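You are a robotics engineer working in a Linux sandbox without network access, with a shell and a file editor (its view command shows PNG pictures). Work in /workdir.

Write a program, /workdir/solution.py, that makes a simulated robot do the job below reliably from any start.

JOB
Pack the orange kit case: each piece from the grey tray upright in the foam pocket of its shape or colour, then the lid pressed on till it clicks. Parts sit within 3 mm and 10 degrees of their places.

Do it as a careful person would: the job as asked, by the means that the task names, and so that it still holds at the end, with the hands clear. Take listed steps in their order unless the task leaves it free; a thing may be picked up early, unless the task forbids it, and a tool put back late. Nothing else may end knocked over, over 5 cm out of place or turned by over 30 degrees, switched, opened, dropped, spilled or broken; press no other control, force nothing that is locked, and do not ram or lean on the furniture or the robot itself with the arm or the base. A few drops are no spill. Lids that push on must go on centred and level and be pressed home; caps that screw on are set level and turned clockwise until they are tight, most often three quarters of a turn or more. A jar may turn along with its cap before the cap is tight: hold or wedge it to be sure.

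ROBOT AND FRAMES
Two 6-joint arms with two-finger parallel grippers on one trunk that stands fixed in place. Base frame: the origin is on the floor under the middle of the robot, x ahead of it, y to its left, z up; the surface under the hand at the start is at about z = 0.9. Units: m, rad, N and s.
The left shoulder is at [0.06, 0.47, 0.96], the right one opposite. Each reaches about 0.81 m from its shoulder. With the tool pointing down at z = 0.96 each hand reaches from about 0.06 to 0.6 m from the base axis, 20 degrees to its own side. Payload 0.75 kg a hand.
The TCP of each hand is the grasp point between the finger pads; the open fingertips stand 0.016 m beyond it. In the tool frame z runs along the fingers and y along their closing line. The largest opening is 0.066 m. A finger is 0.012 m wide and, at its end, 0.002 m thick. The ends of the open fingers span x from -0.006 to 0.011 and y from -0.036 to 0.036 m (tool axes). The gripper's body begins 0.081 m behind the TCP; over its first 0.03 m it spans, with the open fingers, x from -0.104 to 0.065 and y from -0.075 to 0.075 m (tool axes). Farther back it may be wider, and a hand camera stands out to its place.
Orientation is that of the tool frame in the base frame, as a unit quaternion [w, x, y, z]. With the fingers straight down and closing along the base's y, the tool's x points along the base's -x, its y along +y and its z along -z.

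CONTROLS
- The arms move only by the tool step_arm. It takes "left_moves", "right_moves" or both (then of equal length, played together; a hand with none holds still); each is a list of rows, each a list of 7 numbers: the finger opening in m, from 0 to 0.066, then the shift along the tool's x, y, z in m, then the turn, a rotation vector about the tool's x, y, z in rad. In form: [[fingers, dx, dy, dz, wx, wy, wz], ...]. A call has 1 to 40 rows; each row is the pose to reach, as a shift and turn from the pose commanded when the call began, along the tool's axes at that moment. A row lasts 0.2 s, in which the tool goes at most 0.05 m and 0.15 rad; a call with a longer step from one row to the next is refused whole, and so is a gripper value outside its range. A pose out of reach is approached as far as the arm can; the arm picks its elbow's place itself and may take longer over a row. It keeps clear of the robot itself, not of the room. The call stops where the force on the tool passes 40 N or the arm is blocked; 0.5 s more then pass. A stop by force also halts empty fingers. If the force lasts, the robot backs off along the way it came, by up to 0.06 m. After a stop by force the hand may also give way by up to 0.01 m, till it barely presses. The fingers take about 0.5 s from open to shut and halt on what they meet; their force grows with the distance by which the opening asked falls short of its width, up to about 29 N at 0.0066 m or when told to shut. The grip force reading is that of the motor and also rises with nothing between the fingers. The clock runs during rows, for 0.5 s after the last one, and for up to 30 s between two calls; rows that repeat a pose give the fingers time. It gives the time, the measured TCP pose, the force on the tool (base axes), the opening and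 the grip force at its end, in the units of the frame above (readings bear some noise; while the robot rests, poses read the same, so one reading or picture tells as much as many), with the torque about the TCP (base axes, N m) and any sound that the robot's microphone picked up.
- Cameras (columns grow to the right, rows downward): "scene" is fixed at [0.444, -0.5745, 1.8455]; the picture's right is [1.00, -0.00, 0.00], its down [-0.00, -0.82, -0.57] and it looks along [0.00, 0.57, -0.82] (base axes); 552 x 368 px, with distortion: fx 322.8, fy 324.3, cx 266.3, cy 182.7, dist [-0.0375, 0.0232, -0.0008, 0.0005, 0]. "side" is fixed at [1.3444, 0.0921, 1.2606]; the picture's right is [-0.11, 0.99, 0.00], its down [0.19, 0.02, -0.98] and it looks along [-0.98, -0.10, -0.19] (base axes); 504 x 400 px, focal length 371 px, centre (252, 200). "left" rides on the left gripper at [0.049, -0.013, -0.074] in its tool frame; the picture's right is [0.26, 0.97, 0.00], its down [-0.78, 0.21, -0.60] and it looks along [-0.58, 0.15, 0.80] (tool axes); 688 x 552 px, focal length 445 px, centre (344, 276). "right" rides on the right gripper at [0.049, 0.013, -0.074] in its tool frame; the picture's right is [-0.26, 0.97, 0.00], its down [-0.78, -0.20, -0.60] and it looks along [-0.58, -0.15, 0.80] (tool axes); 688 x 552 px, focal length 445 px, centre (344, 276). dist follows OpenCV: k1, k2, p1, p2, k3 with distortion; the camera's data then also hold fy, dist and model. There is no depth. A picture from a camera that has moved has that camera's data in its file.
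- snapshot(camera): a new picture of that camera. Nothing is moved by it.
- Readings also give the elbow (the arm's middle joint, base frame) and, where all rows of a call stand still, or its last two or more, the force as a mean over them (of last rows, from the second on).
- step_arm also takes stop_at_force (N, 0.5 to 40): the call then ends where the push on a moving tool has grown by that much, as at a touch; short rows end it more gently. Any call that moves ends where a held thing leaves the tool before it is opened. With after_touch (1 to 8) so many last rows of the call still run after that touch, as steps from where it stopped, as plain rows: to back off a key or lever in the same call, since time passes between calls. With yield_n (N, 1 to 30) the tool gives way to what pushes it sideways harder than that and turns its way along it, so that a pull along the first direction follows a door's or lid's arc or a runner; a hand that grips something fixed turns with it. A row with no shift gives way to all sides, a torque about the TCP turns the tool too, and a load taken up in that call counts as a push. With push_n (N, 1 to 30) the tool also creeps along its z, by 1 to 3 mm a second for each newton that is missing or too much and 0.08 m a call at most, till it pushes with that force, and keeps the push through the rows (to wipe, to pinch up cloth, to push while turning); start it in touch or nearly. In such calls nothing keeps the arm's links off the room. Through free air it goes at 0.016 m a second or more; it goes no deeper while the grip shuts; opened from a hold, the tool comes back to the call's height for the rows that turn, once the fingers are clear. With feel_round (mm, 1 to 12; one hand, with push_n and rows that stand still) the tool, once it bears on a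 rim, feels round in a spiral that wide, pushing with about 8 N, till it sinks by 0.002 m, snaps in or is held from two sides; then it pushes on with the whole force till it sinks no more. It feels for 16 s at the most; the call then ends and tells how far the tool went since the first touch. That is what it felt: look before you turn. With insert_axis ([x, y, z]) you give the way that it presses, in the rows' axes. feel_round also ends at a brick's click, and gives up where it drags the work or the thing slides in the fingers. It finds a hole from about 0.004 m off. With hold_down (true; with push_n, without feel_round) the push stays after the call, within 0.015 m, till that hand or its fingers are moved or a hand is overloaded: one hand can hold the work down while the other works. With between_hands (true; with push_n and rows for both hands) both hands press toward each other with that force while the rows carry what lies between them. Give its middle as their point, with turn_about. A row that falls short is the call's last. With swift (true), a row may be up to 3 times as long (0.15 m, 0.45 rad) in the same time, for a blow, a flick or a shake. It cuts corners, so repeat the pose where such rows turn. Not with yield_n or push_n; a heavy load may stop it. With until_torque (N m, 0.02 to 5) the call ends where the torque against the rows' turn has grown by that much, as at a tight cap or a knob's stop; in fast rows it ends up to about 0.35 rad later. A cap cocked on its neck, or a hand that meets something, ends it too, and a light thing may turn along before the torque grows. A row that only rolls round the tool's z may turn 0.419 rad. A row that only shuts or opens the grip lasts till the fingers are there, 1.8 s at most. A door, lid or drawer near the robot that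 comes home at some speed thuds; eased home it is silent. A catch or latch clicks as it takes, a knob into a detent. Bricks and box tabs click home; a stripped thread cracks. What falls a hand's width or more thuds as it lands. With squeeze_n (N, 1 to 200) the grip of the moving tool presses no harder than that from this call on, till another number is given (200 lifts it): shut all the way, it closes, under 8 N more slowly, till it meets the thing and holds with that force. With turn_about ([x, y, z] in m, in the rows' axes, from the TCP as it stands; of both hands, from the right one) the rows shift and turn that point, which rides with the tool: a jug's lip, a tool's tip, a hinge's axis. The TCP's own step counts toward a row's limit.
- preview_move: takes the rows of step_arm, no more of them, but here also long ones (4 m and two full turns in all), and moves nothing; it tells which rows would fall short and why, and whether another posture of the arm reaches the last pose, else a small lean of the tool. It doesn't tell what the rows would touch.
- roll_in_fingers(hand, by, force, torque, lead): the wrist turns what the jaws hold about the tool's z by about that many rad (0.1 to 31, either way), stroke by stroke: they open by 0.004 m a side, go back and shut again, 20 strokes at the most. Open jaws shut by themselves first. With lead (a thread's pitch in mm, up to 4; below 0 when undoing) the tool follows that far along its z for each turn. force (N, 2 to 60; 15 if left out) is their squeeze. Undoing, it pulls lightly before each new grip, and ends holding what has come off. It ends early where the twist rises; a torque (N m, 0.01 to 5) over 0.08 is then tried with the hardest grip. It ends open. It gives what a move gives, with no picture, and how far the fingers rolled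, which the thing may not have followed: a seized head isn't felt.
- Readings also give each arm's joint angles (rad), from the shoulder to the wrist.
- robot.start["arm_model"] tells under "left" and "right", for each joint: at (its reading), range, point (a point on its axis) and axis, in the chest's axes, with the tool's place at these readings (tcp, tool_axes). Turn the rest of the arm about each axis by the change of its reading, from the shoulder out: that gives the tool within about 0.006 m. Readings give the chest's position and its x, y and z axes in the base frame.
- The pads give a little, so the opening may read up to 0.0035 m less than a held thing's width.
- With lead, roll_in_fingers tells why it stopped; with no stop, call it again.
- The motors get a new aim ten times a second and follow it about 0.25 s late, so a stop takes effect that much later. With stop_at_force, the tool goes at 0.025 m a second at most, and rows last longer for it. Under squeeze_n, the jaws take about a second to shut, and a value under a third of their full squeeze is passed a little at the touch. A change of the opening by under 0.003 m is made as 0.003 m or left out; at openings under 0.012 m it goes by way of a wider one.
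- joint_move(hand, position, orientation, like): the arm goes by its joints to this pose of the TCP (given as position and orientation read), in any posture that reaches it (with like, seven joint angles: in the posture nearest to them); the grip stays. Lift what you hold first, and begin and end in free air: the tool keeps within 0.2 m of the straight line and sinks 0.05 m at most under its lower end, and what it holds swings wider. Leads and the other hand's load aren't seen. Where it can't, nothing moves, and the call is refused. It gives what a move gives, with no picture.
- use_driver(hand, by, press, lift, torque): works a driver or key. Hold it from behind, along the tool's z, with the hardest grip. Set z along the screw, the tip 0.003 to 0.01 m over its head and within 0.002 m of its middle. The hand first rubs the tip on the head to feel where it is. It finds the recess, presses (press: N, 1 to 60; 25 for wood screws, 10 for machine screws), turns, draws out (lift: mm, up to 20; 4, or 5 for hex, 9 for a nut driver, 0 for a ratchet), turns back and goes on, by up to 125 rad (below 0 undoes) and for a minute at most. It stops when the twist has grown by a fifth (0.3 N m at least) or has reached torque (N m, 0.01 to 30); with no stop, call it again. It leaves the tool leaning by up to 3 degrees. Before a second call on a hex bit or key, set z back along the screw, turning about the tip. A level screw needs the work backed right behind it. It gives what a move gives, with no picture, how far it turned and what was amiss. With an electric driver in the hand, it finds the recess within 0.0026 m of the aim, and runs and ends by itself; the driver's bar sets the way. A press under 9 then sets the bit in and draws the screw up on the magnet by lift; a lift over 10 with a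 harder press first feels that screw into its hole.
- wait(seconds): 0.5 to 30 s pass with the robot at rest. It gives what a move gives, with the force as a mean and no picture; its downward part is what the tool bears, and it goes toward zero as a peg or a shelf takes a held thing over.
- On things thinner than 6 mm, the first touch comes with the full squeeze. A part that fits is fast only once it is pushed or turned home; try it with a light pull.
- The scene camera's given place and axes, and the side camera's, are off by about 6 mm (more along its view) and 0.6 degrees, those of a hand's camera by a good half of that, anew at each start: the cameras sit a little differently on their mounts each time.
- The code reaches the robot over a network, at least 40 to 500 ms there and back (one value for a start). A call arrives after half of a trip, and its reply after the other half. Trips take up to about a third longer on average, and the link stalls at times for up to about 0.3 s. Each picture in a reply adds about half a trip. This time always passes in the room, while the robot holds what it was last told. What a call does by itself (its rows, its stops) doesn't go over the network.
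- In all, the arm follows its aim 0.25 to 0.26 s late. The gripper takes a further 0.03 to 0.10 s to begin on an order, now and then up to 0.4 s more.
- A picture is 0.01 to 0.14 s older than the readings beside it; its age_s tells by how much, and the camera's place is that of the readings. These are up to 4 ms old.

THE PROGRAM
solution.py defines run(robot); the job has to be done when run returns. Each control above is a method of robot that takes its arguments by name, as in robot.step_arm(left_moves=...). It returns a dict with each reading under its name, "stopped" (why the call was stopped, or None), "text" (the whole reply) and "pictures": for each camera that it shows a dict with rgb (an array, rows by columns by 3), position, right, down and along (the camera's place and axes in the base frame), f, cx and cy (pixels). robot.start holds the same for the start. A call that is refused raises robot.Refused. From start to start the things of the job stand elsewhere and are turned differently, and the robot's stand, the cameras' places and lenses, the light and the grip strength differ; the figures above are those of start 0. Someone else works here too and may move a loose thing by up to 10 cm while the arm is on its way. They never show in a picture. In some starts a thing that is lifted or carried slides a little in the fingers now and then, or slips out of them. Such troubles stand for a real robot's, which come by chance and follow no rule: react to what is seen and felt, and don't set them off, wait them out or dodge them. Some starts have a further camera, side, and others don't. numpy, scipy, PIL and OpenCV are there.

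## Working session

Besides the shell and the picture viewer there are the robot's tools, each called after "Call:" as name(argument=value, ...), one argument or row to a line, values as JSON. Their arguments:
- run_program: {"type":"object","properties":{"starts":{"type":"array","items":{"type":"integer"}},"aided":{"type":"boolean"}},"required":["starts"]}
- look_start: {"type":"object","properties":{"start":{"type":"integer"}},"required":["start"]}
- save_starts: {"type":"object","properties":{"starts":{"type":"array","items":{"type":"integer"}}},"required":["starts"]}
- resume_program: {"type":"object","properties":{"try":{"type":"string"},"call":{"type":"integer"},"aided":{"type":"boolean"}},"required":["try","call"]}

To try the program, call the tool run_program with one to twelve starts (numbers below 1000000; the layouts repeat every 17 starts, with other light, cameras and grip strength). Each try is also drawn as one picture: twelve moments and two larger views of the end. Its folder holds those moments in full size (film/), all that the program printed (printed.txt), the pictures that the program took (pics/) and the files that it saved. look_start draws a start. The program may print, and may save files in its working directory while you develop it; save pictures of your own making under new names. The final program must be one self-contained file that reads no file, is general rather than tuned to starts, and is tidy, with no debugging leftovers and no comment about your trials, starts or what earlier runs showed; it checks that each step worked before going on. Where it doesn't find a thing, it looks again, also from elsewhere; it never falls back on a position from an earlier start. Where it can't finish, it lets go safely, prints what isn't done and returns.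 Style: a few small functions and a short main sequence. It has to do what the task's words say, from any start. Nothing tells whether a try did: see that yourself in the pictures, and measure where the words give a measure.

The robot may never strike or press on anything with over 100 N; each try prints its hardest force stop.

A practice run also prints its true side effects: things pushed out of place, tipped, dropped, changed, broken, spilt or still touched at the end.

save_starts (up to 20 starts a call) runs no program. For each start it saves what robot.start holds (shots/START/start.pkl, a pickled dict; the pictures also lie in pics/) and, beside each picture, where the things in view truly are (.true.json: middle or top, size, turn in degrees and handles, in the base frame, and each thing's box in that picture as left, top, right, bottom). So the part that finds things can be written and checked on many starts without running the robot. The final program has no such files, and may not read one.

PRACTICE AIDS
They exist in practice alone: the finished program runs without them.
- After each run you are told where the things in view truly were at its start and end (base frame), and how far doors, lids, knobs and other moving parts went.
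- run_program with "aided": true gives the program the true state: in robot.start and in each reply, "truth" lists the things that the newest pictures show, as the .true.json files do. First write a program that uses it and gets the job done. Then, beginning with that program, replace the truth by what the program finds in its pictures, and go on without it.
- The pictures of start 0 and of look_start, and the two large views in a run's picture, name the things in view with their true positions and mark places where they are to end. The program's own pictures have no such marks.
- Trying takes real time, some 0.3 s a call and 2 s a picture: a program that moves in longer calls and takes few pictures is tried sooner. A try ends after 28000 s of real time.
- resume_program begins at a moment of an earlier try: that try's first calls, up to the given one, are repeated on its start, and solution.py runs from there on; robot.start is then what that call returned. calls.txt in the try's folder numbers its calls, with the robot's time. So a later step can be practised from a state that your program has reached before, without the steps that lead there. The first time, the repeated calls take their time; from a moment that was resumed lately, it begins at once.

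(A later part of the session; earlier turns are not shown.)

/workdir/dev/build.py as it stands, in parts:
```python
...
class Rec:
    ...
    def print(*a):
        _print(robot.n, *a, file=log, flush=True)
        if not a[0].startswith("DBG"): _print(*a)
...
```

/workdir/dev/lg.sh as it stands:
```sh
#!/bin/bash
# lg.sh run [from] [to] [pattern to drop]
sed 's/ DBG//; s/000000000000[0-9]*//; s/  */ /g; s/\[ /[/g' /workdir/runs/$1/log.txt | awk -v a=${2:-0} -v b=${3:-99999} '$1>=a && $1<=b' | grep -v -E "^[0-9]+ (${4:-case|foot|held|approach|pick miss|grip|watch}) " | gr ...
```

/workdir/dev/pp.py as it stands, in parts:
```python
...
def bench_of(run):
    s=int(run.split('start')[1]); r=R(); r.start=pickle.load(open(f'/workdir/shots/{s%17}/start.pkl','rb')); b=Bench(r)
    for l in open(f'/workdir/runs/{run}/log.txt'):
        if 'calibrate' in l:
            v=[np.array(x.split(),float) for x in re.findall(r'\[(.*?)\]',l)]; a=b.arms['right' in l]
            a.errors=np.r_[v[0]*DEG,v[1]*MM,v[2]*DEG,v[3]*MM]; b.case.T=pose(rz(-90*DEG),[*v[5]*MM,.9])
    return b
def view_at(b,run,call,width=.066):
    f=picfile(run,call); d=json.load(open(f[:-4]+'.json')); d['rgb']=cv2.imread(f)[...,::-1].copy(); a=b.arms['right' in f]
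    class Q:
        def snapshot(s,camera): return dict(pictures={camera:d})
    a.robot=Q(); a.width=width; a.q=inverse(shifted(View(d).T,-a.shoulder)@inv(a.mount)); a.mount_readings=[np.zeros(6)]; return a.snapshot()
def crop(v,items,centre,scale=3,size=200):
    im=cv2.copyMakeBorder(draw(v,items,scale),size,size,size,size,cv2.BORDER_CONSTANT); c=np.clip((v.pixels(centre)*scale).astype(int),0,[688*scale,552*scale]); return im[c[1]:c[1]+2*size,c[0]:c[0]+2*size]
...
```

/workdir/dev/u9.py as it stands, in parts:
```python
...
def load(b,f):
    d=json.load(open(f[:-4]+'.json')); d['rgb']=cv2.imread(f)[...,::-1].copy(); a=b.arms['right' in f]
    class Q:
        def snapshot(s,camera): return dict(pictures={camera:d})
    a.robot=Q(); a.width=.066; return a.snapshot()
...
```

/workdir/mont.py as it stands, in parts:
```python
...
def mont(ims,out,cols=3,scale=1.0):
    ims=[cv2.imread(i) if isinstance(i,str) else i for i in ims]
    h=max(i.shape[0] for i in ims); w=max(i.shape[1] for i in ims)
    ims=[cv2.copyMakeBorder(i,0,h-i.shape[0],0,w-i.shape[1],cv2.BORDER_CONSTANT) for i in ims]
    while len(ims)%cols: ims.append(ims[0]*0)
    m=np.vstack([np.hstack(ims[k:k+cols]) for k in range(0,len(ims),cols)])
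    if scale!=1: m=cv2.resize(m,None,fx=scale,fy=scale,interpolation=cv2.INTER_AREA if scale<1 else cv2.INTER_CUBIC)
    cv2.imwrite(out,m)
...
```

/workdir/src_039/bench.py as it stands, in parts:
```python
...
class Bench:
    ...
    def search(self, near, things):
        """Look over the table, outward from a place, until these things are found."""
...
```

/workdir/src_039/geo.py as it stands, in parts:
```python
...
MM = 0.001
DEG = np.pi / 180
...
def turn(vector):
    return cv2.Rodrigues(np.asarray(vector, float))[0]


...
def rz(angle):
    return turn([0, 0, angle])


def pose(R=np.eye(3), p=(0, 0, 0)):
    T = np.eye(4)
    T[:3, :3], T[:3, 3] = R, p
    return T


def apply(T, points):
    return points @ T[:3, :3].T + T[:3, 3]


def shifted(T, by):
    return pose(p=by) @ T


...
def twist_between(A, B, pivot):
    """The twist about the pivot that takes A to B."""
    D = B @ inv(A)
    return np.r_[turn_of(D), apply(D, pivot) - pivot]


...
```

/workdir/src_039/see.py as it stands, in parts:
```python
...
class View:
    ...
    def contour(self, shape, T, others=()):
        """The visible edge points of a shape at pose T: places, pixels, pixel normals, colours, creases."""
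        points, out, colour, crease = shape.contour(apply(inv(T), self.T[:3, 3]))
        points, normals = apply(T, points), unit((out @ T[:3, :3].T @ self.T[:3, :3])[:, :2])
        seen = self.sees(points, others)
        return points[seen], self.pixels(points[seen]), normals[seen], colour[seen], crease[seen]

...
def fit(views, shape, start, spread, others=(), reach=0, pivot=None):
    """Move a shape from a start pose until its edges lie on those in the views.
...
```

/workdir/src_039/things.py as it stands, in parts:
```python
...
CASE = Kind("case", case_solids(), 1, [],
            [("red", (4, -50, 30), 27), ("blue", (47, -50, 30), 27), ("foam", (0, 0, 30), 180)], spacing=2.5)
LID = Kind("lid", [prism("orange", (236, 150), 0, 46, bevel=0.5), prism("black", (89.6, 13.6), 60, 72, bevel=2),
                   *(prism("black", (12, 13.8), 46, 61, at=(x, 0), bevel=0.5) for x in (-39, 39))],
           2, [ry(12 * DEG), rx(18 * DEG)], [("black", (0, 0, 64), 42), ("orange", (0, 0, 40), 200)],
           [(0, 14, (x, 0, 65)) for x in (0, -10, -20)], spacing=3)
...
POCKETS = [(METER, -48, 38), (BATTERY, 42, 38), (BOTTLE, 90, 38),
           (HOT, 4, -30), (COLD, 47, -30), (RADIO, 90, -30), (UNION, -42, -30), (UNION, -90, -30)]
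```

```bash
cd /workdir/dev; ./lg.sh 039_start90 425 500 xx | grep -v press | cut -c1-150; grep calibrate ../runs/039_start90/log.txt | cut -c1-200; python pp.py 039_start90 519 528 532 546 548 554
```

```text
425 case 0.52 1007 0.53 995 [0.1 -0.2 -0.1 -0.5 0.4 -0.4]
430 watch 0.72 0.72 425 [-0.1 -0.3 0.2 -0.9 -3.3 -0. ]
430 rim [4.3 -1.2 70.7] [69.7 70.4 71. 71.7]
430 case 0.46 626 0.46 626 [0.2 -0.2 0. 0.4 -0.9 -0.7]
433 watch 0.66 0.66 389 [2.6 0.9 0.2 -0.6 2.8 -0.3]
433 rim [-6.8 -3.6 42.8] [42. 47.5 38.2 43.7]
433 case 0.61 298 0.6 300 [0. -0.5 -0. 1.6 -6.5 -5.5]
435 watch 0.64 0.64 407 [3.7 0.5 0.3 -0. 4.2 -0.7]
435 rim [-6.8 -2.5 41.4] [41.9 48.7 34.2 41. ]
435 case 0.45 382 0.45 382 [-0.3 -0.6 -0.1 -1.4 -6.8 -0.6]
438 watch 0.63 0.63 411 [2.5 0.2 -0.1 -0.3 2.6 -0.3]
438 rim [-5.8 -3.8 40.1] [37.6 45.1 35.1 42.6]
438 case 0.66 254 0.66 254 [-0.1 -0.2 0.1 -0.1 -6.6 -0.5]
442 watch 0.66 0.66 425 [2.6 -0.1 0. -0.2 2.9 -0.2]
442 rim [-5.3 -3.5 41.6] [38.1 46.4 36.9 45.2]
442 case 0.52 301 0.52 302 [-0.1 0.1 0.1 -0.3 -0.7 0.2]
444 watch 0.54 0.54 420 [2.6 -1.7 0.9 -2.5 6.3 4.8]
444 rim [-11.7 -7.5 33.7] [38.6 44.8 22.6 28.8]
444 case 0.63 141 0.63 140 [-0.2 -0.2 -0.1 0.3 -4.2 0.5]
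446 watch 0.74 0.74 438 [1.6 -0.8 -1.3 4.5 -1.7 -4. ]
446 rim [4.8 -16.8 52.3] [55.6 56. 48.6 49. ]
446 case 0.32 285 0.31 285 [-0.1 -0.2 1. -0.6 -2.2 -1. ]
446 case 0.39 388 0.4 383 [-0. -0.3 0.6 -1.8 17.9 -0.8]
449 held lid 0.48 0.54 66 [-0.1 -1. -0.3 5.1 -0.2 -0.6]
455 set down [4.4 -3.6 2.6]
459 locate lid 0.65 342 False [483.8 -294.3 935. ] 1.2
461 locate lid 0.73 420 True [483.6 -294.8 936.2] 0.0
461 hop lid right slant 20 0.014 4.6 True [463.9 -55.8]
463 approach 0.53 175 [-0.6 -1.3 -0.1 0. 1.3 0.1]
466 pick miss [0.7 0.2 -0.7]
467 grip 0.0152 0.014 29.8 [0.5 -0.4 -1.7]
469 held lid 0.24 0.25 101 [0.1 -0.2 -0. 0.1 0.1 -1.3]
471 case 0.31 973 0.31 967 [0.1 -0.3 1.5 -0.5 0.7 -0.6]
471 case 0.54 944 0.54 944 [0.1 -0.2 1.5 -1.2 19.2 -0.3]
474 watch 0.62 0.56 379 [0.4 0.1 0.1 -1.3 1.4 0.2]
474 rim [6.1 -10.5 53.5] [53.7 48.5 58.6 53.3]
474 case 0.46 337 0.46 337 [-0.1 -0.1 0. 0. 0. -0.3]
478 watch 0.62 0.53 378 [5.2 0.6 0.1 -0.5 5.5 -0.7]
478 rim [-5.2 -4.9 35.9] [38.4 43. 28.8 33.4]
478 case 0.73 178 0.73 178 [-0.5 -0.5 -0.2 0.4 -3.4 -0.7]
482 watch 0.69 0.69 384 [4.8 1.9 -0.7 -2.6 5.2 0.3]
482 rim [-7.8 -9. 35.1] [40.1 41.6 28.7 30.2]
482 case 0.67 154 0.67 153 [-0.2 -0.1 -1.4 -1.1 -0.6 0.6]
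485 watch 0.75 0.75 377 [4.4 1.1 0. -0.7 4.8 0.1]
485 rim [-3.3 -14.6 34.8] [37.6 41.1 28.5 32. ]
485 case 0.85 52 0.85 52 [0. 0. -0.2 5.3 -5.1 0.1]
485 case 0.85 53 0.85 52 [0. 0. -0.2 4.4 -5.1 0.1]
488 held lid 0.17 0.52 91 [0.6 -8. -2.1 1.4 -0.8 6.1]
490 set down [5.7 -12.5 9.9]
492 held lid 0.27 0.52 94 [-1. -5.5 0.3 0.6 -0. -0.3]
498 set down [6.8 -0.5 10.1]
500 held lid 0.12 0.24 98 [-1.2 -0.5 0.8 1.7 -2.2 4.8]
20 DBG calibrate right 6 1.33 [-0.8 -0.3  0.2  2.3  0.  -2.9] [-0.9 -2.1 -0. ] [-0.1 -0.2 -0.1] [ 1.4  1.2 -4. ] [ 0.1  0.1 -2.6] [463.4 -30.6]
34 DBG calibrate left 6 1.52 [ 0.9 -0.1 -0.3 -2.7  2.   4.4] [ 3.6  2.2 -0.9] [ 0.2 -0.2  0.2] [ 0.5 -2.  -2.1] [ 0.5 -1.8 -2.3] [463.4 -30.6]
```

View /workdir/v/a.png

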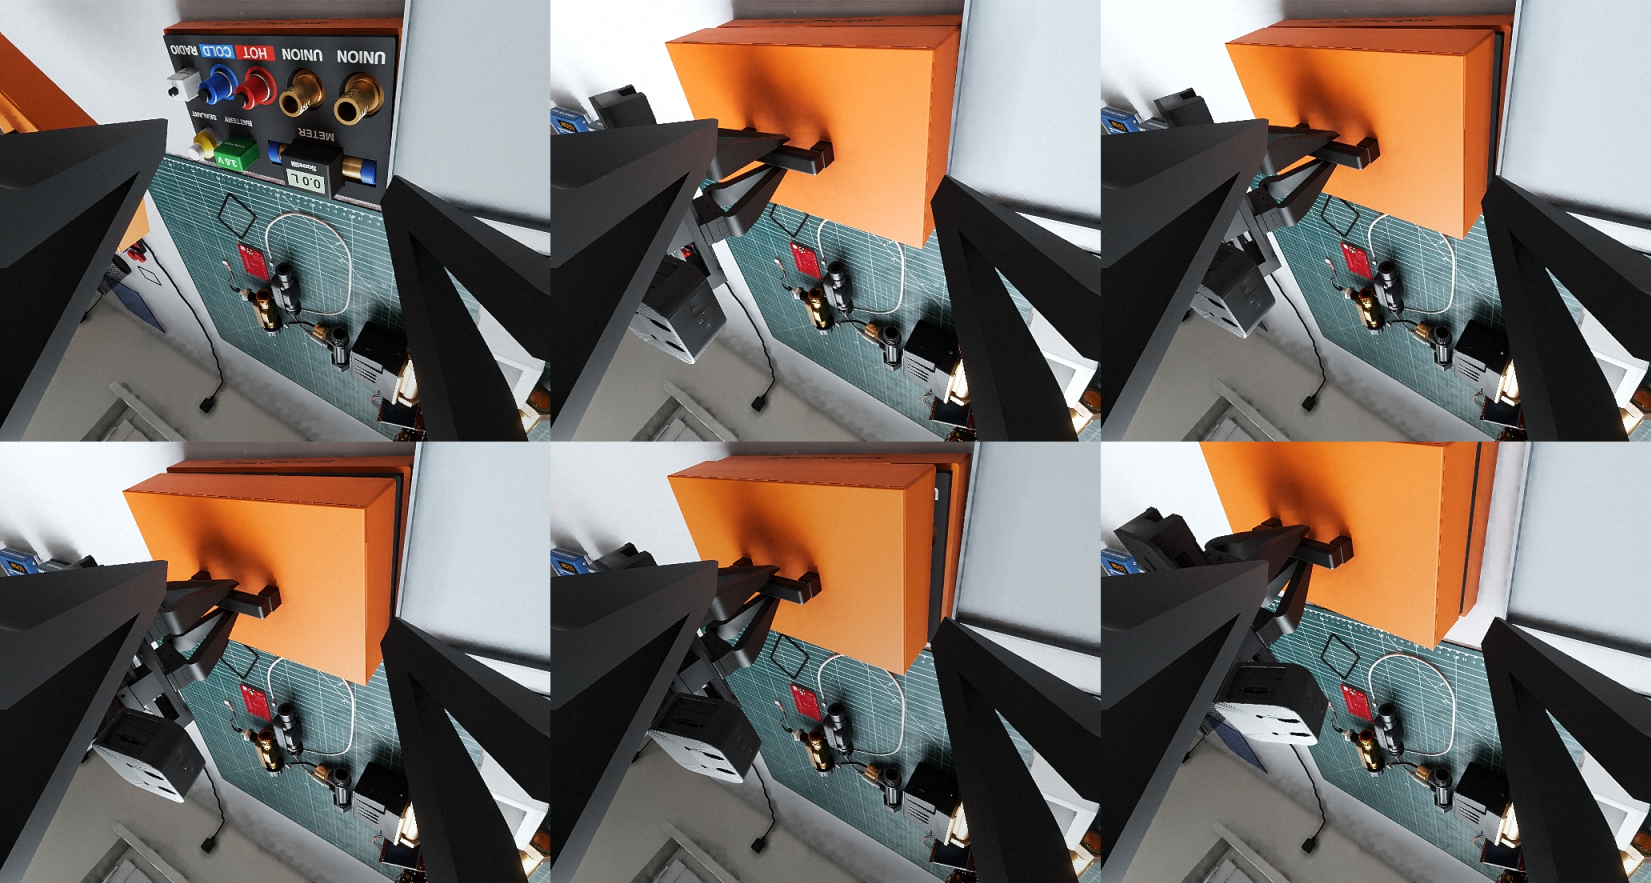

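```bash
cd /workdir/dev; cat > u55.py <<'E'
from pp import *
import sys
np.set_printoptions(precision=1,suppress=True,linewidth=150)
def arr(l): return [np.array(x.split(),float) for x in re.findall(r'\[(.*?)\]',l)]
def sessions(run):
    L=open(f'/workdir/runs/{run}/log.txt').read().split('\n'); S=[]; lid=False
    for i,l in enumerate(L):
        if 'hop lid' in l: lid=True; S.append([None,[],arr(l)[0]])
        if lid and 'DBG case' in l and not S[-1][1] and 'rim' not in L[i-1]: S[-1][0]=int(l.split()[0])
        if lid and 'DBG rim' in l: S[-1][1].append((int(l.split()[0]),*arr(l)))
    return [s for s in S if s[1]]
def lid_from(case,p,g):
    rxx=(g[0]+g[2]-g[1]-g[3])/2/144; ryy=-(g[0]+g[1]-g[2]-g[3])/2/230
    return [case@pose(turn(np.array([s*rxx,s*ryy,0])),p*MM) for s in (1,-1)]
def data(run):
    b=bench_of(run)
    for c0,ws,at in sessions(run):
        v=view_at(b,run,c0); T=pose(rz(-90*DEG),[*at*MM,.9])
        m=max([fit([v],CASE.shape,T,[0.005,0.005,0.03,0.01,0.01,0.002],[(k.shape,T@pose(p=np.array([x,y,10])*MM)) for k,x,y in POCKETS],r) for r in (12,60)],key=lambda m:m.quality); case=m.T
        for c,p,g in ws:
            v=view_at(b,run,c)
            lid=max((fit([v],LID.shape,shifted(T,np.array([dx,dy,0])*MM),[0.04]*3+[0.006]*3,reach=24) for T in lid_from(case,p,g) for dx,dy in ((0,0),(0,-15),(-15,-15))),key=lambda m:m.quality)
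            yield c,v,case,lid,[(LID.shape,lid.T)]+[(k.shape,case@pose(p=np.array([x,y,10])*MM)) for k,x,y in POCKETS]
if __name__=='__main__':
  for run in sys.argv[1:]:
    print(run); ims=[]
    for c,v,case,lid,others in data(run):
        kept=fit([v],CASE.shape,case,[1e-4,1e-4,.002,5e-4,5e-4,1e-4],others)
        s=f'{c} lid {lid.quality:.2f} z{(lid.T[2,3]-.9)/MM:.0f} kept {kept.quality:.2f} {kept.count}'
        for sp in ([0.005,0.005,0.03,0.01,0.01,0.002],[1e-4,1e-4,0.03,0.01,0.01,1e-4]):
            m=fit([v],CASE.shape,case,sp,others,12); s+=f' | {m.quality:.2f} {m.count} {(twist_between(case,m.T,case[:3,3])/([DEG]*3+[MM]*3))[2:]}'
        print(s)
        if len(ims)<4 and c>=433: ims.append(crop(v,[(CASE.shape,case,others),(LID.shape,lid.T)],apply(case,np.array([-.06,-.03,.02])),2,350) if 0 else None)
E
python u55.py 039_start90 039_start80 039_start81 039_start82 039_start83 039_start84 039_start85 039_start86; sed -n 1,60p harness.py | grep -n "def " 
```

```text
039_start90
357 lid 0.63 z69 kept 0.43 620 | 0.44 617 [ 0.   0.5 -2.3 -1.8] | 0.43 620 [-0.   0.  -0.2 -0. ]
360 lid 0.55 z42 kept 0.50 314 | 0.48 326 [-0.   0.8 -2.1 -1.5] | 0.50 315 [ 0.1  0.2 -1.5 -0. ]
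362 lid 0.56 z42 kept 0.38 389 | 0.37 399 [ 0.   0.8 -2.8 -1.7] | 0.38 391 [ 0.1  0.2 -1.2 -0. ]
366 lid 0.57 z42 kept 0.35 430 | 0.33 463 [ 0.   0.5 -1.8 -0.8] | 0.36 424 [ 0.1  0.2 -1.2 -0. ]
369 lid 0.56 z41 kept 0.38 421 | 0.38 421 [-0.   0.2 -0.4  0.2] | 0.38 421 [ 0.   0.2 -0.4  0. ]
371 lid 0.49 z34 kept 0.33 309 | 0.33 309 [ 0.1  0.4 -0.6  0.3] | 0.33 309 [ 0.1  0.5 -0.7  0. ]
374 lid 0.67 z52 kept 0.40 632 | 0.41 632 [ 0.   0.4 -0.4  0.1] | 0.40 631 [ 0.   0.3 -0.3 -0. ]
397 lid 0.47 z48 kept 0.64 168 | 0.64 171 [-0.   1.  -1.4 -0.8] | 0.64 167 [-0.   0.4 -0.3 -0. ]
401 lid 0.46 z39 kept 0.77 116 | 0.77 116 [-0.   0.9 -0.6 -0.7] | 0.77 115 [-0.1  0.4  0.5 -0. ]
405 lid 0.44 z35 kept 0.64 53 | 0.64 53 [-0.   0.3 -0.1 -0. ] | 0.64 53 [-0.   0.3 -0.1 -0. ]
430 lid 0.63 z71 kept 0.45 624 | 0.46 624 [ 0.   0.2 -0.6  0.2] | 0.46 624 [ 0.   0.3 -0.6 -0. ]
433 lid 0.54 z43 kept 0.50 312 | 0.61 296 [ 0.   1.8 -7.1 -4.5] | 0.63 271 [ 0.   0.3 -5.8 -0. ]
435 lid 0.53 z42 kept 0.30 486 | 0.38 429 [ 0.1  1.8 -7.6 -4.6] | 0.35 409 [ 0.1  0.3 -6.5 -0. ]
438 lid 0.54 z40 kept 0.38 387 | 0.45 370 [ 0.2  1.3 -6.3 -3.3] | 0.43 372 [ 0.1  0.4 -5.5 -0. ]
442 lid 0.58 z42 kept 0.40 410 | 0.47 377 [ 0.2  1.2 -5.9 -3. ] | 0.42 398 [ 0.2  0.3 -5.2 -0. ]
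444 lid 0.46 z34 kept 0.35 308 | 0.42 289 [ 0.1  1.  -5.4 -1.3] | 0.41 289 [ 0.1  0.6 -5.2 -0. ]
446 lid 0.69 z53 kept 0.29 397 | 0.30 382 [ 1.  -0.9  0.6 -0.6] | 0.30 379 [ 1.1 -1.   1.  -0. ]
474 lid 0.47 z55 kept 0.46 332 | 0.46 332 [0.  0.1 0.1 0. ] | 0.46 332 [0.  0.1 0.1 0. ]
478 lid 0.48 z40 kept 0.75 132 | 0.75 129 [ 0.   0.5 -2.9 -0.9] | 0.75 130 [ 0.   0.3 -2.7 -0. ]
482 lid 0.56 z36 kept 0.41 152 | 0.67 154 [-1.5 -0.6 -4.   0.6] | 0.67 153 [-1.5 -0.3 -4.   0. ]
485 lid 0.61 z35 kept 0.05 161 | 0.55 207 [-2.  -7.6 -3.8  0.9] | 0.55 207 [-2.  -7.3 -4.   0. ]
524 lid 0.69 z65 kept 0.53 604 | 0.53 604 [ 0.  -0.1  0.3  0.7] | 0.53 604 [ 0.  -0.   0.1  0. ]
528 lid 0.54 z41 kept 0.56 300 | 0.70 256 [ 0.   0.8 -8.5 -2. ] | 0.69 255 [ 0.1  0.3 -7.9 -0. ]
530 lid 0.56 z42 kept 0.56 382 | 0.55 384 [ 0.   0.1 -0.3 -0.6] | 0.55 382 [ 0.1 -0.1  0.  -0. ]
532 lid 0.56 z27 kept 0.59 394 | 0.57 401 [ 0.   0.6 -0.2 -0.6] | 0.59 395 [ 0.1  0.4  0.2 -0. ]
542 lid 0.68 z71 kept 0.60 673 | 0.60 673 [ 0.  -0.2  0.   0.5] | 0.60 673 [-0.  -0.1 -0.1  0. ]
546 lid 0.60 z30 kept 0.47 574 | 0.47 574 [-0.  -0.  -0.2  0.3] | 0.47 574 [-0.  -0.  -0.2  0. ]
548 lid 0.56 z27 kept 0.66 394 | 0.67 414 [-0.8 -3.  -2.6  0.3] | 0.66 412 [-0.8 -3.  -2.4  0. ]
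550 lid 0.59 z27 kept 0.12 271 | 0.13 277 [ 0.1 -3.6 -0.5 -0.6] | 0.13 278 [ 0.2 -3.7 -0.3 -0. ]
552 lid 0.64 z27 kept 0.07 296 | 0.08 291 [ 0.8  0.9 -2.  -0. ] | 0.08 291 [ 0.8  1.  -2.1 -0. ]
554 lid 0.61 z27 kept 0.04 294 | 0.13 332 [1.7 9.5 1.5 2.1] | 0.13 324 [ 1.8 11.5  0.2  0. ]
563 lid 0.60 z42 kept 0.07 353 | 0.08 346 [-0.1 -1.5 -0.8 -0.1] | 0.08 349 [-0.  -1.3 -0.8 -0. ]
565 lid 0.63 z37 kept 0.05 320 | 0.05 324 [-2.1 -2.7  0.5  0.3] | 0.05 325 [-2.1 -2.6  0.4  0. ]
567 lid 0.59 z31 kept 0.04 312 | 0.05 317 [-2.  -3.5  0.4 -0.3] | 0.05 317 [-2.  -3.7  0.5 -0. ]
569 lid 0.45 z33 kept 0.04 315 | 0.09 335 [1.5 9.7 1.4 1.7] | 0.09 329 [ 1.7 11.3  1.   0. ]
571 lid 0.44 z30 kept 0.04 314 | 0.08 333 [1.6 9.7 1.6 1.5] | 0.07 327 [ 1.5 11.1  1.  -0. ]
573 lid 0.47 z26 kept 0.04 284 | 0.08 326 [1.4 9.7 1.2 1.8] | 0.08 321 [ 1.5 11.4  1.   0. ]
583 lid 0.58 z53 kept 0.04 360 | 0.06 361 [-0.1 -1.8 -0.8 -0.4] | 0.06 363 [-0.1 -2.4 -0.5 -0. ]
587 lid 0.60 z42 kept 0.04 310 | 0.05 311 [-2.1 -2.3  0.4 -0.4] | 0.05 313 [-2.1 -2.5  0.5 -0. ]
589 lid 0.48 z25 kept 0.04 285 | 0.12 319 [ 1.6 10.3  1.4  1.5] | 0.12 317 [ 1.7 11.7  1.2 -0. ]
039_start80
506 lid 0.58 z69 kept 0.54 617 | 0.54 617 [ 0.   0.1  0.6 -0. ] | 0.54 617 [ 0.   0.1  0.6 -0. ]
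508 lid 0.49 z41 kept 0.77 283 | 0.77 284 [ 0.   0.4  0.3 -0.7] | 0.77 283 [ 0.   0.1  0.5 -0. ]
510 lid 0.46 z24 kept 0.75 269 | 0.75 269 [ 0.1  1.   0.3 -1.1] | 0.75 269 [ 0.1  0.4  0.6 -0. ]
039_start81
371 lid 0.56 z65 kept 0.65 546 | 0.65 546 [0.  0.3 0.1 0.1] | 0.65 546 [-0.   0.2  0.1 -0. ]
373 lid 0.44 z43 kept 0.77 251 | 0.77 251 [-0.   0.5  0.  -0.6] | 0.77 251 [ 0.   0.2  0.2 -0. ]
375 lid 0.42 z26 kept 0.74 278 | 0.74 279 [ 0.2  0.5 -0.6 -0.9] | 0.74 278 [ 0.2  0.1 -0.4 -0. ]
039_start82
421 lid 0.53 z76 kept 0.56 757 | 0.56 755 [ 0.1  0.   0.1 -0.2] | 0.56 757 [ 0.  -0.   0.1 -0. ]
425 lid 0.44 z45 kept 0.57 416 | 0.57 418 [-0.1  0.5 -0.4 -1.3] | 0.57 415 [ 0.   0.1  0.1 -0. ]
427 lid 0.37 z25 kept 0.73 281 | 0.73 280 [ 0.1  1.3 -0.1 -1.3] | 0.73 281 [ 0.1  0.6  0.2 -0. ]
039_start83
368 lid 0.52 z69 kept 0.48 606 | 0.48 605 [ 0.  -0.1 -0.2 -0.3] | 0.48 606 [-0.  -0.2 -0.1 -0. ]
371 lid 0.43 z41 kept 0.68 304 | 0.68 307 [ 0.   0.2 -0.4 -0.9] | 0.68 305 [ 0.  -0.2 -0.1 -0. ]
373 lid 0.40 z26 kept 0.70 264 | 0.71 265 [ 0.1  0.5 -0.4 -0.9] | 0.70 264 [ 0.1 -0.1 -0.1 -0. ]
039_start84
331 lid 0.54 z69 kept 0.61 624 | 0.62 620 [-0.   0.1 -0.3 -0.1] | 0.61 624 [ 0.   0.  -0.2 -0. ]
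333 lid 0.46 z40 kept 0.78 305 | 0.78 310 [ 0.   0.5 -0.5 -0.9] | 0.78 305 [ 0.   0.  -0.2 -0. ]
335 lid 0.40 z25 kept 0.82 270 | 0.82 271 [ 0.   0.9 -0.8 -1.2] | 0.82 270 [ 0.1  0.2 -0.4 -0. ]
039_start85
319 lid 0.61 z69 kept 0.73 540 | 0.73 540 [0.  0.2 0.2 0.5] | 0.73 540 [-0.   0.3  0.   0. ]
321 lid 0.47 z41 kept 0.80 301 | 0.79 302 [ 0.   0.6 -0.  -0.5] | 0.80 301 [-0.   0.3  0.1 -0. ]
323 lid 0.50 z40 kept 0.66 362 | 0.65 367 [-0.   0.6 -0.1 -0.6] | 0.66 363 [-0.   0.4  0.1 -0. ]
325 lid 0.47 z42 kept 0.77 302 | 0.78 302 [ 0.   0.6  0.1 -0.5] | 0.78 302 [-0.   0.3  0.1 -0. ]
327 lid 0.48 z41 kept 0.68 344 | 0.67 345 [-0.   0.7 -0.2 -0.9] | 0.67 344 [-0.   0.3  0.  -0. ]
329 lid 0.46 z27 kept 0.81 256 | 0.82 256 [ 0.   0.9 -0.1 -0.7] | 0.81 256 [ 0.   0.6  0.  -0. ]
039_start86
347 lid 0.54 z68 kept 0.61 727 | 0.62 717 [ 0.  -0.2 -0.2 -0.3] | 0.61 727 [-0.  -0.3 -0.2 -0.1]
351 lid 0.47 z39 kept 0.70 306 | 0.70 308 [-0.1  0.2 -0.4 -1. ] | 0.70 306 [-0.  -0.3 -0.  -0. ]
355 lid 0.54 z44 kept 0.60 388 | 0.59 391 [-0.   0.4 -0.2 -0.8] | 0.60 388 [-0.  -0.1  0.  -0. ]
357 lid 0.44 z24 kept 0.74 270 | 0.74 270 [ 0.   0.7 -0.4 -1. ] | 0.74 270 [ 0.   0.  -0.1 -0. ]
4:    def __init__(s,robot,budget=1500): s.r=robot; s.start=robot.start; s.Refused=robot.Refused; s.pics=[]; s.last=robot.start; s.n=0; s.end=time.time()+budget
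5:    def __getattr__(s,name):
7:        def g(**kw):
17:def _mk(picture,T,free,q):
22:def _kind(n): return _K[n]
25:def _rec(): return CUR[0]
27:def checkpoint(robot,name,state):
29:def restore(robot,path):
31:def tr(robot,kind,near):
35:def save(name,view,items,scale=1): cv2.imwrite(f'{name}.png',draw(view,items,scale))
```

```bash
cd /workdir/dev; ./lg.sh 039_start90 345 410 xx | grep -v press | cut -c1-130; grep -n "def draw" -A14 util.py harness.py | head -30; cat > u56.py <<'E'
from u55 import *
ims=[]
for c,v,case,lid,others in data('039_start90'):
    if c in (360,371,433,528):
        m=fit([v],CASE.shape,case,[1e-4,1e-4,0.03,0.01,0.01,1e-4],others,12)
        for T in (case,m.T) if c==433 else (case,):
            im=cv2.resize(v.picture['rgb'][...,::-1],None,fx=3,fy=3,interpolation=cv2.INTER_CUBIC)
            for sh,TT,o,col in ((CASE.shape,T,others,(255,0,255)),(LID.shape,lid.T,(),(0,255,0))):
                for p in v.contour(sh,TT,o)[1]: cv2.circle(im,tuple((p*3+1).astype(int)),1,col,-1)
            ims.append(im[0:1000,1100:1700])
mont(ims,'/workdir/v/a.png',5,.65)
E
python u56.py
```

```text
347 pick miss [0.2 -0.2 -1.5]
348 grip 0.0152 0.014 30.0 [0.6 -0.1 -1.7]
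350 held lid 0.32 0.37 104 [0.6 0.1 -0.6 0. -0.4 -2.6]
352 case 0.53 947 0.53 943 [0.1 -0.2 -0.1 1.2 1. -0.3]
357 watch 0.71 0.71 416 [0.5 0.3 -0.1 -1.3 -0.4 -0.5]
357 rim [0.4 -1.6 69.1] [70.8 69.4 68.9 67.5]
357 case 0.43 620 0.43 618 [0.1 -0.1 0. 0.6 -2.5 -2.5]
360 watch 0.64 0.64 401 [3.7 0.2 0.2 -0.1 3.9 -0.4]
360 rim [-6.5 -3.2 41.6] [41.6 48.3 34.8 41.5]
360 case 0.6 296 0.59 300 [0. -0.6 -0. 1.2 -7.4 -5. ]
362 watch 0.66 0.66 413 [3. 0.5 0.1 -0.3 3.1 -0.2]
362 rim [-7. -4.6 42. ] [41.6 48. 36. 42.4]
362 case 0.59 287 0.58 290 [-0.3 -0.6 -0.1 -1.2 -7.1 -1. ]
366 watch 0.66 0.66 419 [2.5 0.2 0. -0.5 3.2 -0.3]
366 rim [-6.9 -2.7 41.8] [39. 46.7 36.8 44.6]
366 case 0.47 342 0.48 338 [-0.2 -0.6 0. -0.1 -7.2 -0.6]
369 watch 0.62 0.62 436 [2.8 -0.3 -0.1 0.2 2.8 -0.3]
369 rim [-6.2 -4.2 40.4] [38.5 46.2 34.7 42.3]
369 case 0.5 310 0.5 310 [-0. -0.2 0.1 -0.2 -0.3 -0.3]
371 watch 0.57 0.57 417 [2.7 -1.5 0.7 -2.3 6.4 6. ]
371 rim [-13.7 -7.9 34. ] [39.3 45.5 22.6 28.8]
371 case 0.6 138 0.61 135 [-0.1 -0.3 0. 0.5 -3.2 -0.6]
374 watch 0.73 0.73 433 [3. -0.2 -1.2 3.4 -1. -5. ]
374 rim [9.8 -4.5 51.7] [56.8 53.4 50. 46.6]
374 case 0.33 658 0.33 657 [0.1 -0.5 0. -1.1 2.6 2.6]
374 case 0.38 640 0.38 640 [-0.1 -0.4 -0. -0.5 15.4 0.5]
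377 held lid 0.28 0.37 73 [-0.1 -2.7 -0.4 1.4 -0.2 -0.4]
379 set down [0.6 -0. 1.9]
383 locate lid 0.65 347 False [474.7 -302.4 935.4] 1.2
385 locate lid 0.76 426 True [474.9 -302.5 936.5] 0.0
385 hop lid right slant 20 0.014 5.2 True [464.1 -57.9]
387 approach 0.51 176 [-0.5 -1.3 -0.3 0.2 0.8 -0.4]
389 pick miss [-0. -0.6 -0.1]
390 grip 0.0152 0.014 30.1 [0.1 -0.2 -0.7]
392 held lid 0.34 0.37 102 [0.3 -0.3 -0.4 0.9 0.3 -1.4]
394 case 0.24 739 0.24 739 [0. -0.3 0.1 -0.4 -3.4 -1. ]
394 case 0.57 560 0.57 559 [-0. -0.2 0.2 -0.8 27.6 -0.6]
397 watch 0.53 0.53 380 [0.4 0.3 -0. -0.4 1.7 -4. ]
397 rim [8.8 -9.9 48.2] [47.8 42.3 54.1 48.7]
397 case 0.65 172 0.65 172 [0. -0.2 -0. 0.8 -1. -1.2]
401 watch 0.54 0.54 337 [4.1 2. 0.5 -3.1 3.9 -0.1]
401 rim [-6.1 -5.6 39.2] [41.6 43.9 34.4 36.8]
401 case 0.77 121 0.77 121 [0. -0.2 -0. -0.1 0.6 -1.2]
405 watch 0.51 0.36 336 [5.5 2. 0.6 -2.2 6.3 0.5]
405 rim [-5.5 -9.7 35.8] [41.6 42.6 29. 30. ]
405 case 0.67 55 0.66 55 [-0. 0. -0. -0.9 -1.6 0.1]
405 case 0.67 55 0.66 55 [-0. 0. -0. -0.9 -1.6 0.1]
408 held lid 0.18 0.32 91 [-0.2 -0.7 0.2 4.2 -1.2 2. ]
410 set down [-0.4 0.2 -0.9]
util.py:14:def draw(view,items,scale=1):
util.py-15-    im=cv2.resize(np.ascontiguousarray(np.clip(view.blurred[1] if 'dist' in view.picture else view.picture['rgb'],0,255).astype(np.uint8)[...,::-1]),None,fx=scale,fy=scale,interpolation=cv2.INTER_CUBIC)
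util.py-16-    for k,(sh,T) in enumerate(items):
util.py-17-        c=view.contour(sh,T,[it for j,it in enumerate(items) if j!=k])
util.py-18-        for p,cr in zip(c[1],c[4]): cv2.circle(im,tuple(np.round(((p+.5)*scale-.5)*16).astype(int).tolist()),12,(255,255,0) if cr else (255,0,255),-1,cv2.LINE_AA,4)
util.py-19-    return im
```

View /workdir/v/a.png

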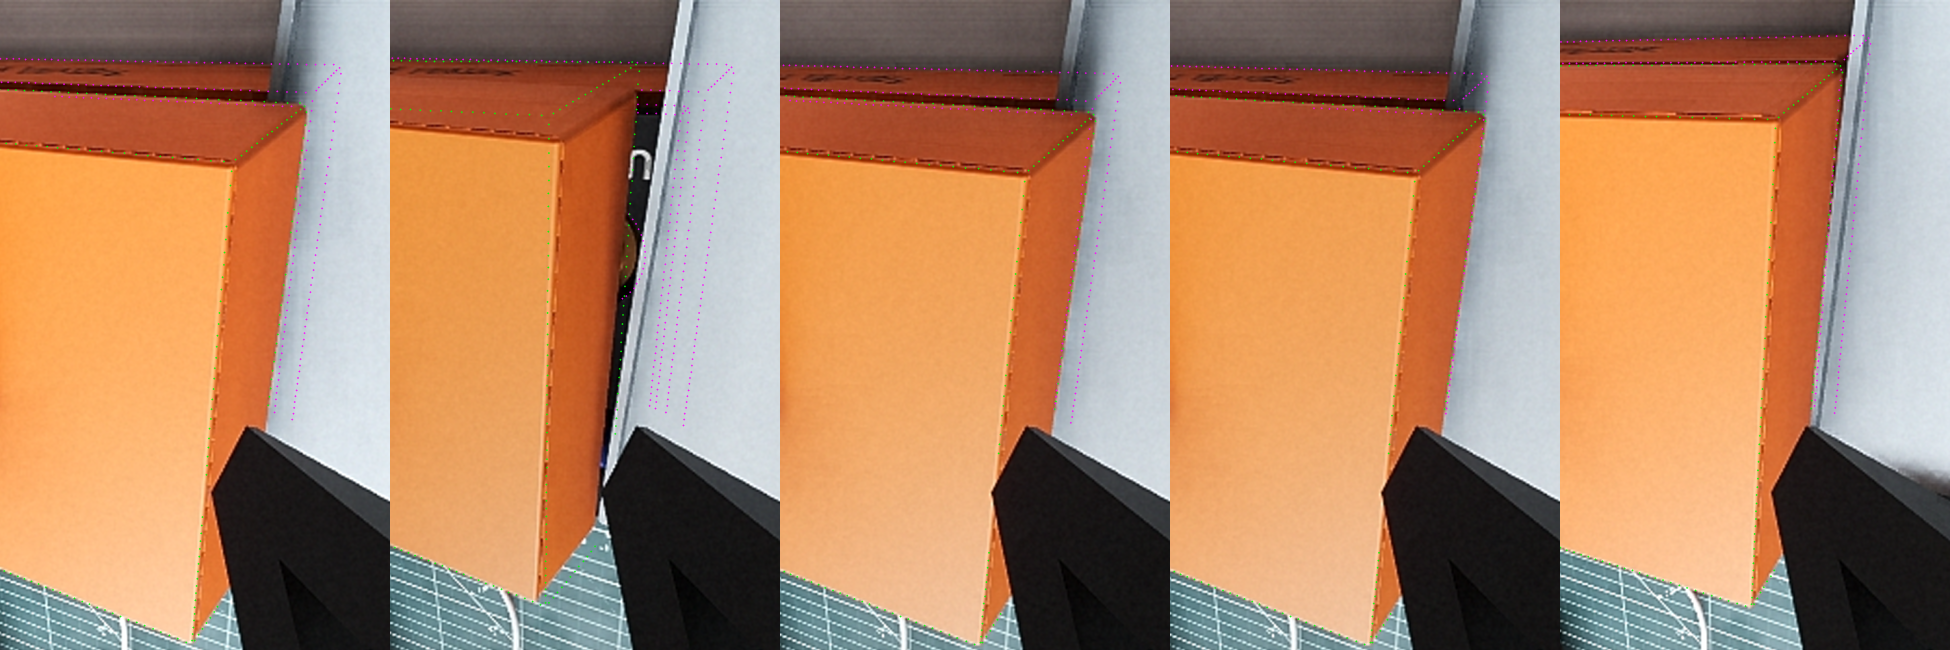

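```bash
cd /workdir/dev; python pp.py 039_start90 26 229 236 298 305 352
```

```text
(no output)
```

View /workdir/v/a.png

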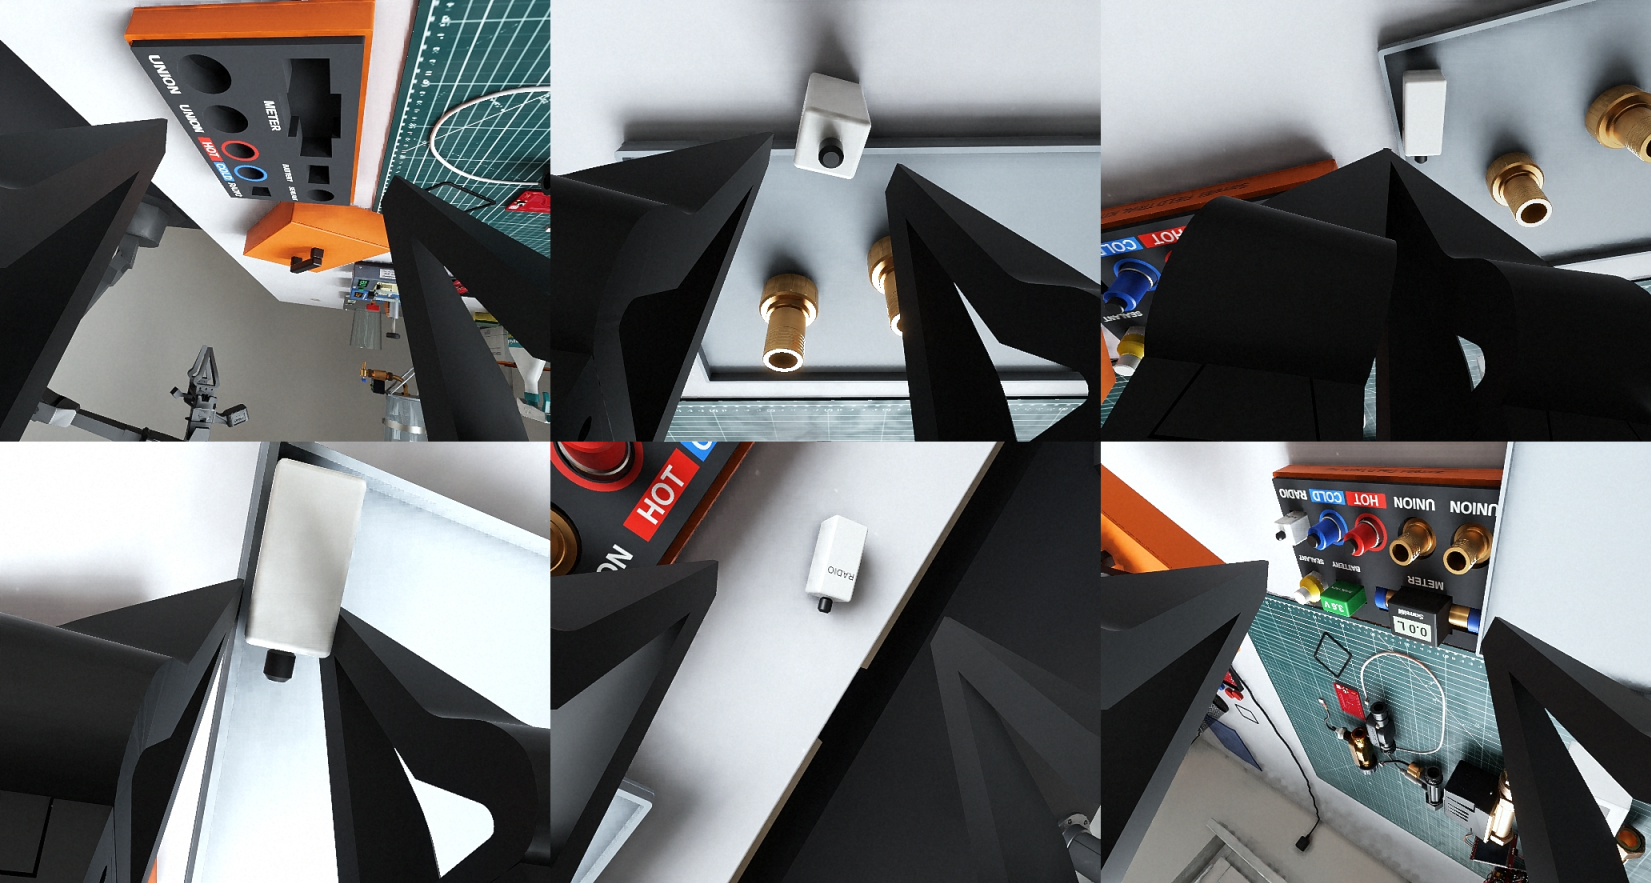

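View /workdir/runs/039_start90/film.png

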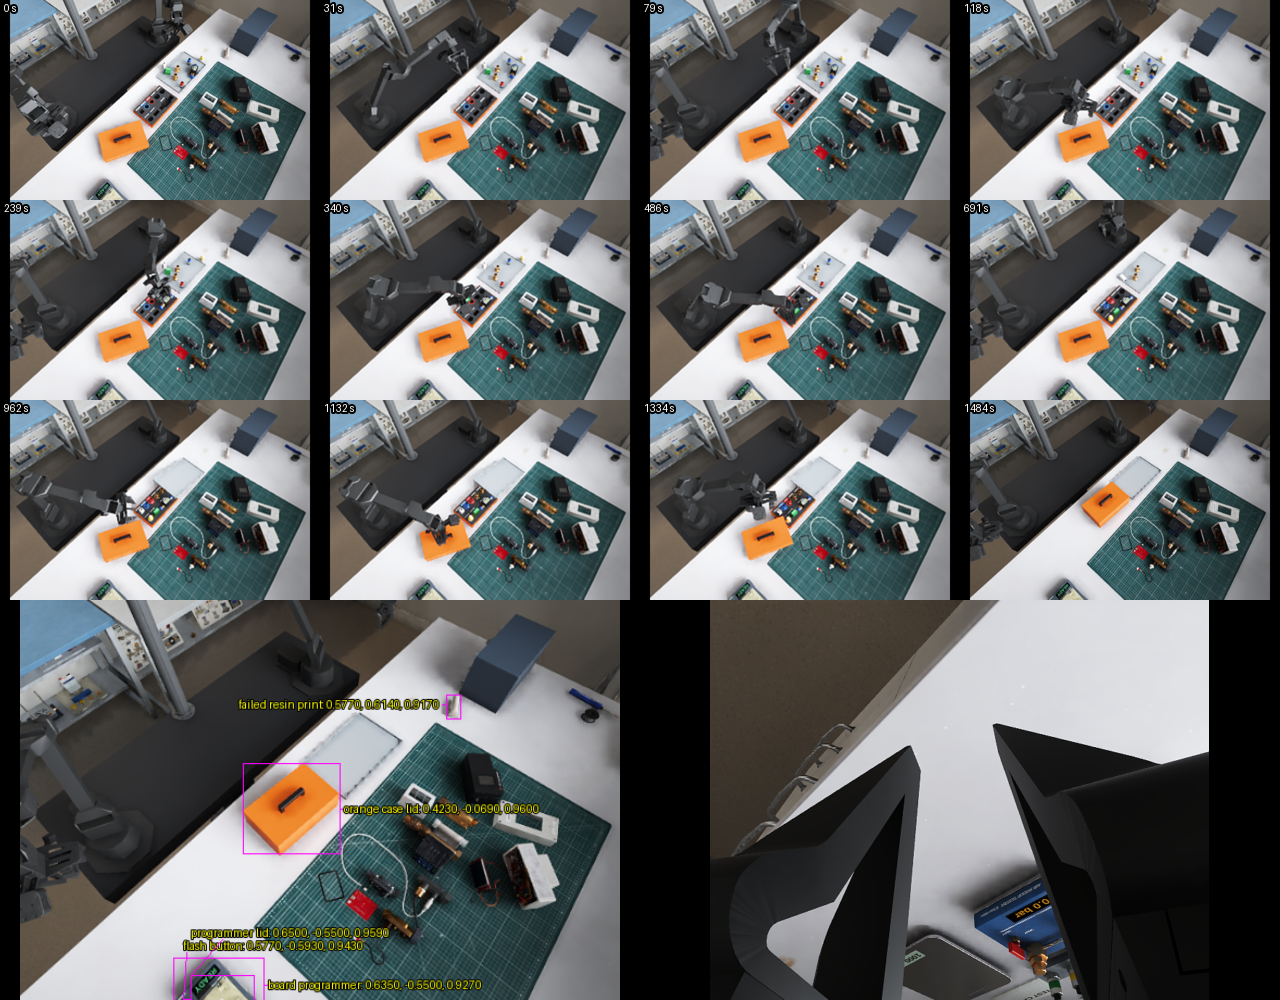

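```bash
cd /workdir/dev; ./lg.sh 039_start90 288 302 xx | cut -c1-130; python - <<'E'
import re,glob,collections,numpy as np,json
for f in glob.glob('/workdir/shots/0/*.true.json')[:4]:
    for t in json.load(open(f)) if isinstance(json.load(open(f)),list) else json.load(open(f)).get('things',[]):
        if 'tray' in str(t.get('name')): print(t); break
d=collections.defaultdict(list)
for f in glob.glob('/workdir/runs/03[5-9]*/log.txt'):
    for l in open(f):
        if m:=re.search(r'DBG hop (\D+?) (left|right)',l): k=m[1]
        if m:=re.search(r'DBG grip ([\d.e-]+) ([\d.]+)',l): d[k,round(float(m[2])*1e3)].append((round((float(m[1])-float(m[2]))*1e3,1),f.split('/')[-2][4:]+':'+l.split()[0]))
for k,v in sorted(d.items()):
    x=np.array([a for a,_ in v]); md=np.median(x); print(k,len(v),md,np.percentile(x,[5,95]).round(1),[(a,b) for a,b in v if abs(a-md)>1.2][:8])
E
```

```text
288 case 0.64 800 0.64 800 [0. -0.1 -0.1 -0.7 0.2 -0.1]
288 seated union 0.63 203 [0.6 0.4 0.3 -1. -0.3 0.4]
290 locate radio 0.8 185 True [370.5 148.1 914.3] 89.9
290 hop radio left slant 60 0.022 15.2 False [323.4 -118.6]
292 approach 0.79 176 [0.1 -0. 0.1 -0.5 0.6 -2.9]
294 pick miss [0.7 -0.4 0.8]
295 grip 0.0238 0.022 29.7 [-0.5 -1.2 1. ]
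297 held radio 0.58 0.77 151 [0.1 0.3 -2.1 0.8 1.8 -0.8]
299 lost radio
302 found radio [317.8 -64.6 904.8] 91 0.76 208
('battery', 20) 33 -0.9 [-1.1 -0.6] []
('battery', 36) 64 -0.9 [-1.1 -0.7] [(0.5, 'start45:384')]
('cold transmitter', 21) 70 1.4 [-1.5  1.7] [(0.1, 'start66:149'), (-1.4, 'start69:575'), (-1.4, 'start86:209'), (-1.5, 'start91:290'), (-1.5, 'start91:311'), (-1.4, 'start35:160'), (0.1, 'start61:148'), (-1.4, 'start57:258')]
('cold transmitter', 52) 1 -0.8 [-0.8 -0.8] []
('hot transmitter', 21) 61 1.4 [-1.5  1.8] [(-1.5, 'start65:482'), (-1.5, 'start65:500'), (-1.5, 'start65:523'), (-1.3, 'start68:315'), (-1.7, 'start42:162'), (-1.2, 'start58:387'), (-1.6, 'start58:405'), (-1.2, 'start45:339')]
('lid', 14) 53 1.5 [0.7 1.6] [(0.0, 'start89:443'), (-0.1, 'start55:335'), (0.0, 'start81:341')]
('meter', 40) 41 -0.5 [-0.6 -0.4] []
('meter', 50) 42 -0.5 [-0.7 -0.2] []
('radio', 22) 77 -1.1 [-1.3 -0.9] [(1.8, 'start90:295')]
('sealant', 29) 97 -1.6 [-1.8 -1.3] []
('union', 21) 112 -1.1 [-1.5 -0.8] [(2.2, 'start66:352'), (2.4, 'start91:266'), (2.6, 'start35:233'), (2.3, 'start71:760'), (0.1, 'start53:258')]
```

```bash
cd /workdir/dev; python - <<'E'
import re,glob,numpy as np
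np.set_printoptions(precision=1,suppress=True,linewidth=170)
ok=[];bad=[]
for f in sorted(glob.glob('/workdir/runs/03[5-9]*/log.txt')):
    g=None
    for l in open(f):
        if 'DBG rim' in l: g=np.array(re.findall(r'\[(.*?)\]',l)[1].split(),float)-24; p=re.findall(r'\[(.*?)\]',l)[0]
        if 'DBG press' in l and l.strip().endswith('True'): ok.append([g.max(),np.ptp(g),int(l.split()[3])])
        if 'DBG press 40' in l and l.strip().endswith('False'): bad.append((f.split('/')[-2],g,p))
ok=np.array(ok); print(len(ok)); print(np.sort(ok,0)[::-1][:12].T); print(*bad,sep='\n')
E
```

```text
37
[[ 5.2  4.7  3.7  3.4  3.1  3.1  2.2  1.9  1.8  1.8  1.6  1.5]
 [ 5.4  4.3  4.2  3.8  2.7  2.7  2.3  2.2  2.2  2.1  2.   1.9]
 [30.  30.  30.  30.  25.  25.  25.  25.  25.  25.  25.  25. ]]
('039_start90', array([ 6.,  6., -1., -1.]), '-0.8  0.8 26.5')
('039_start90', array([-1.5,  5.6, -1.5,  5.6]), ' 0.  -2.3 26.1')
```

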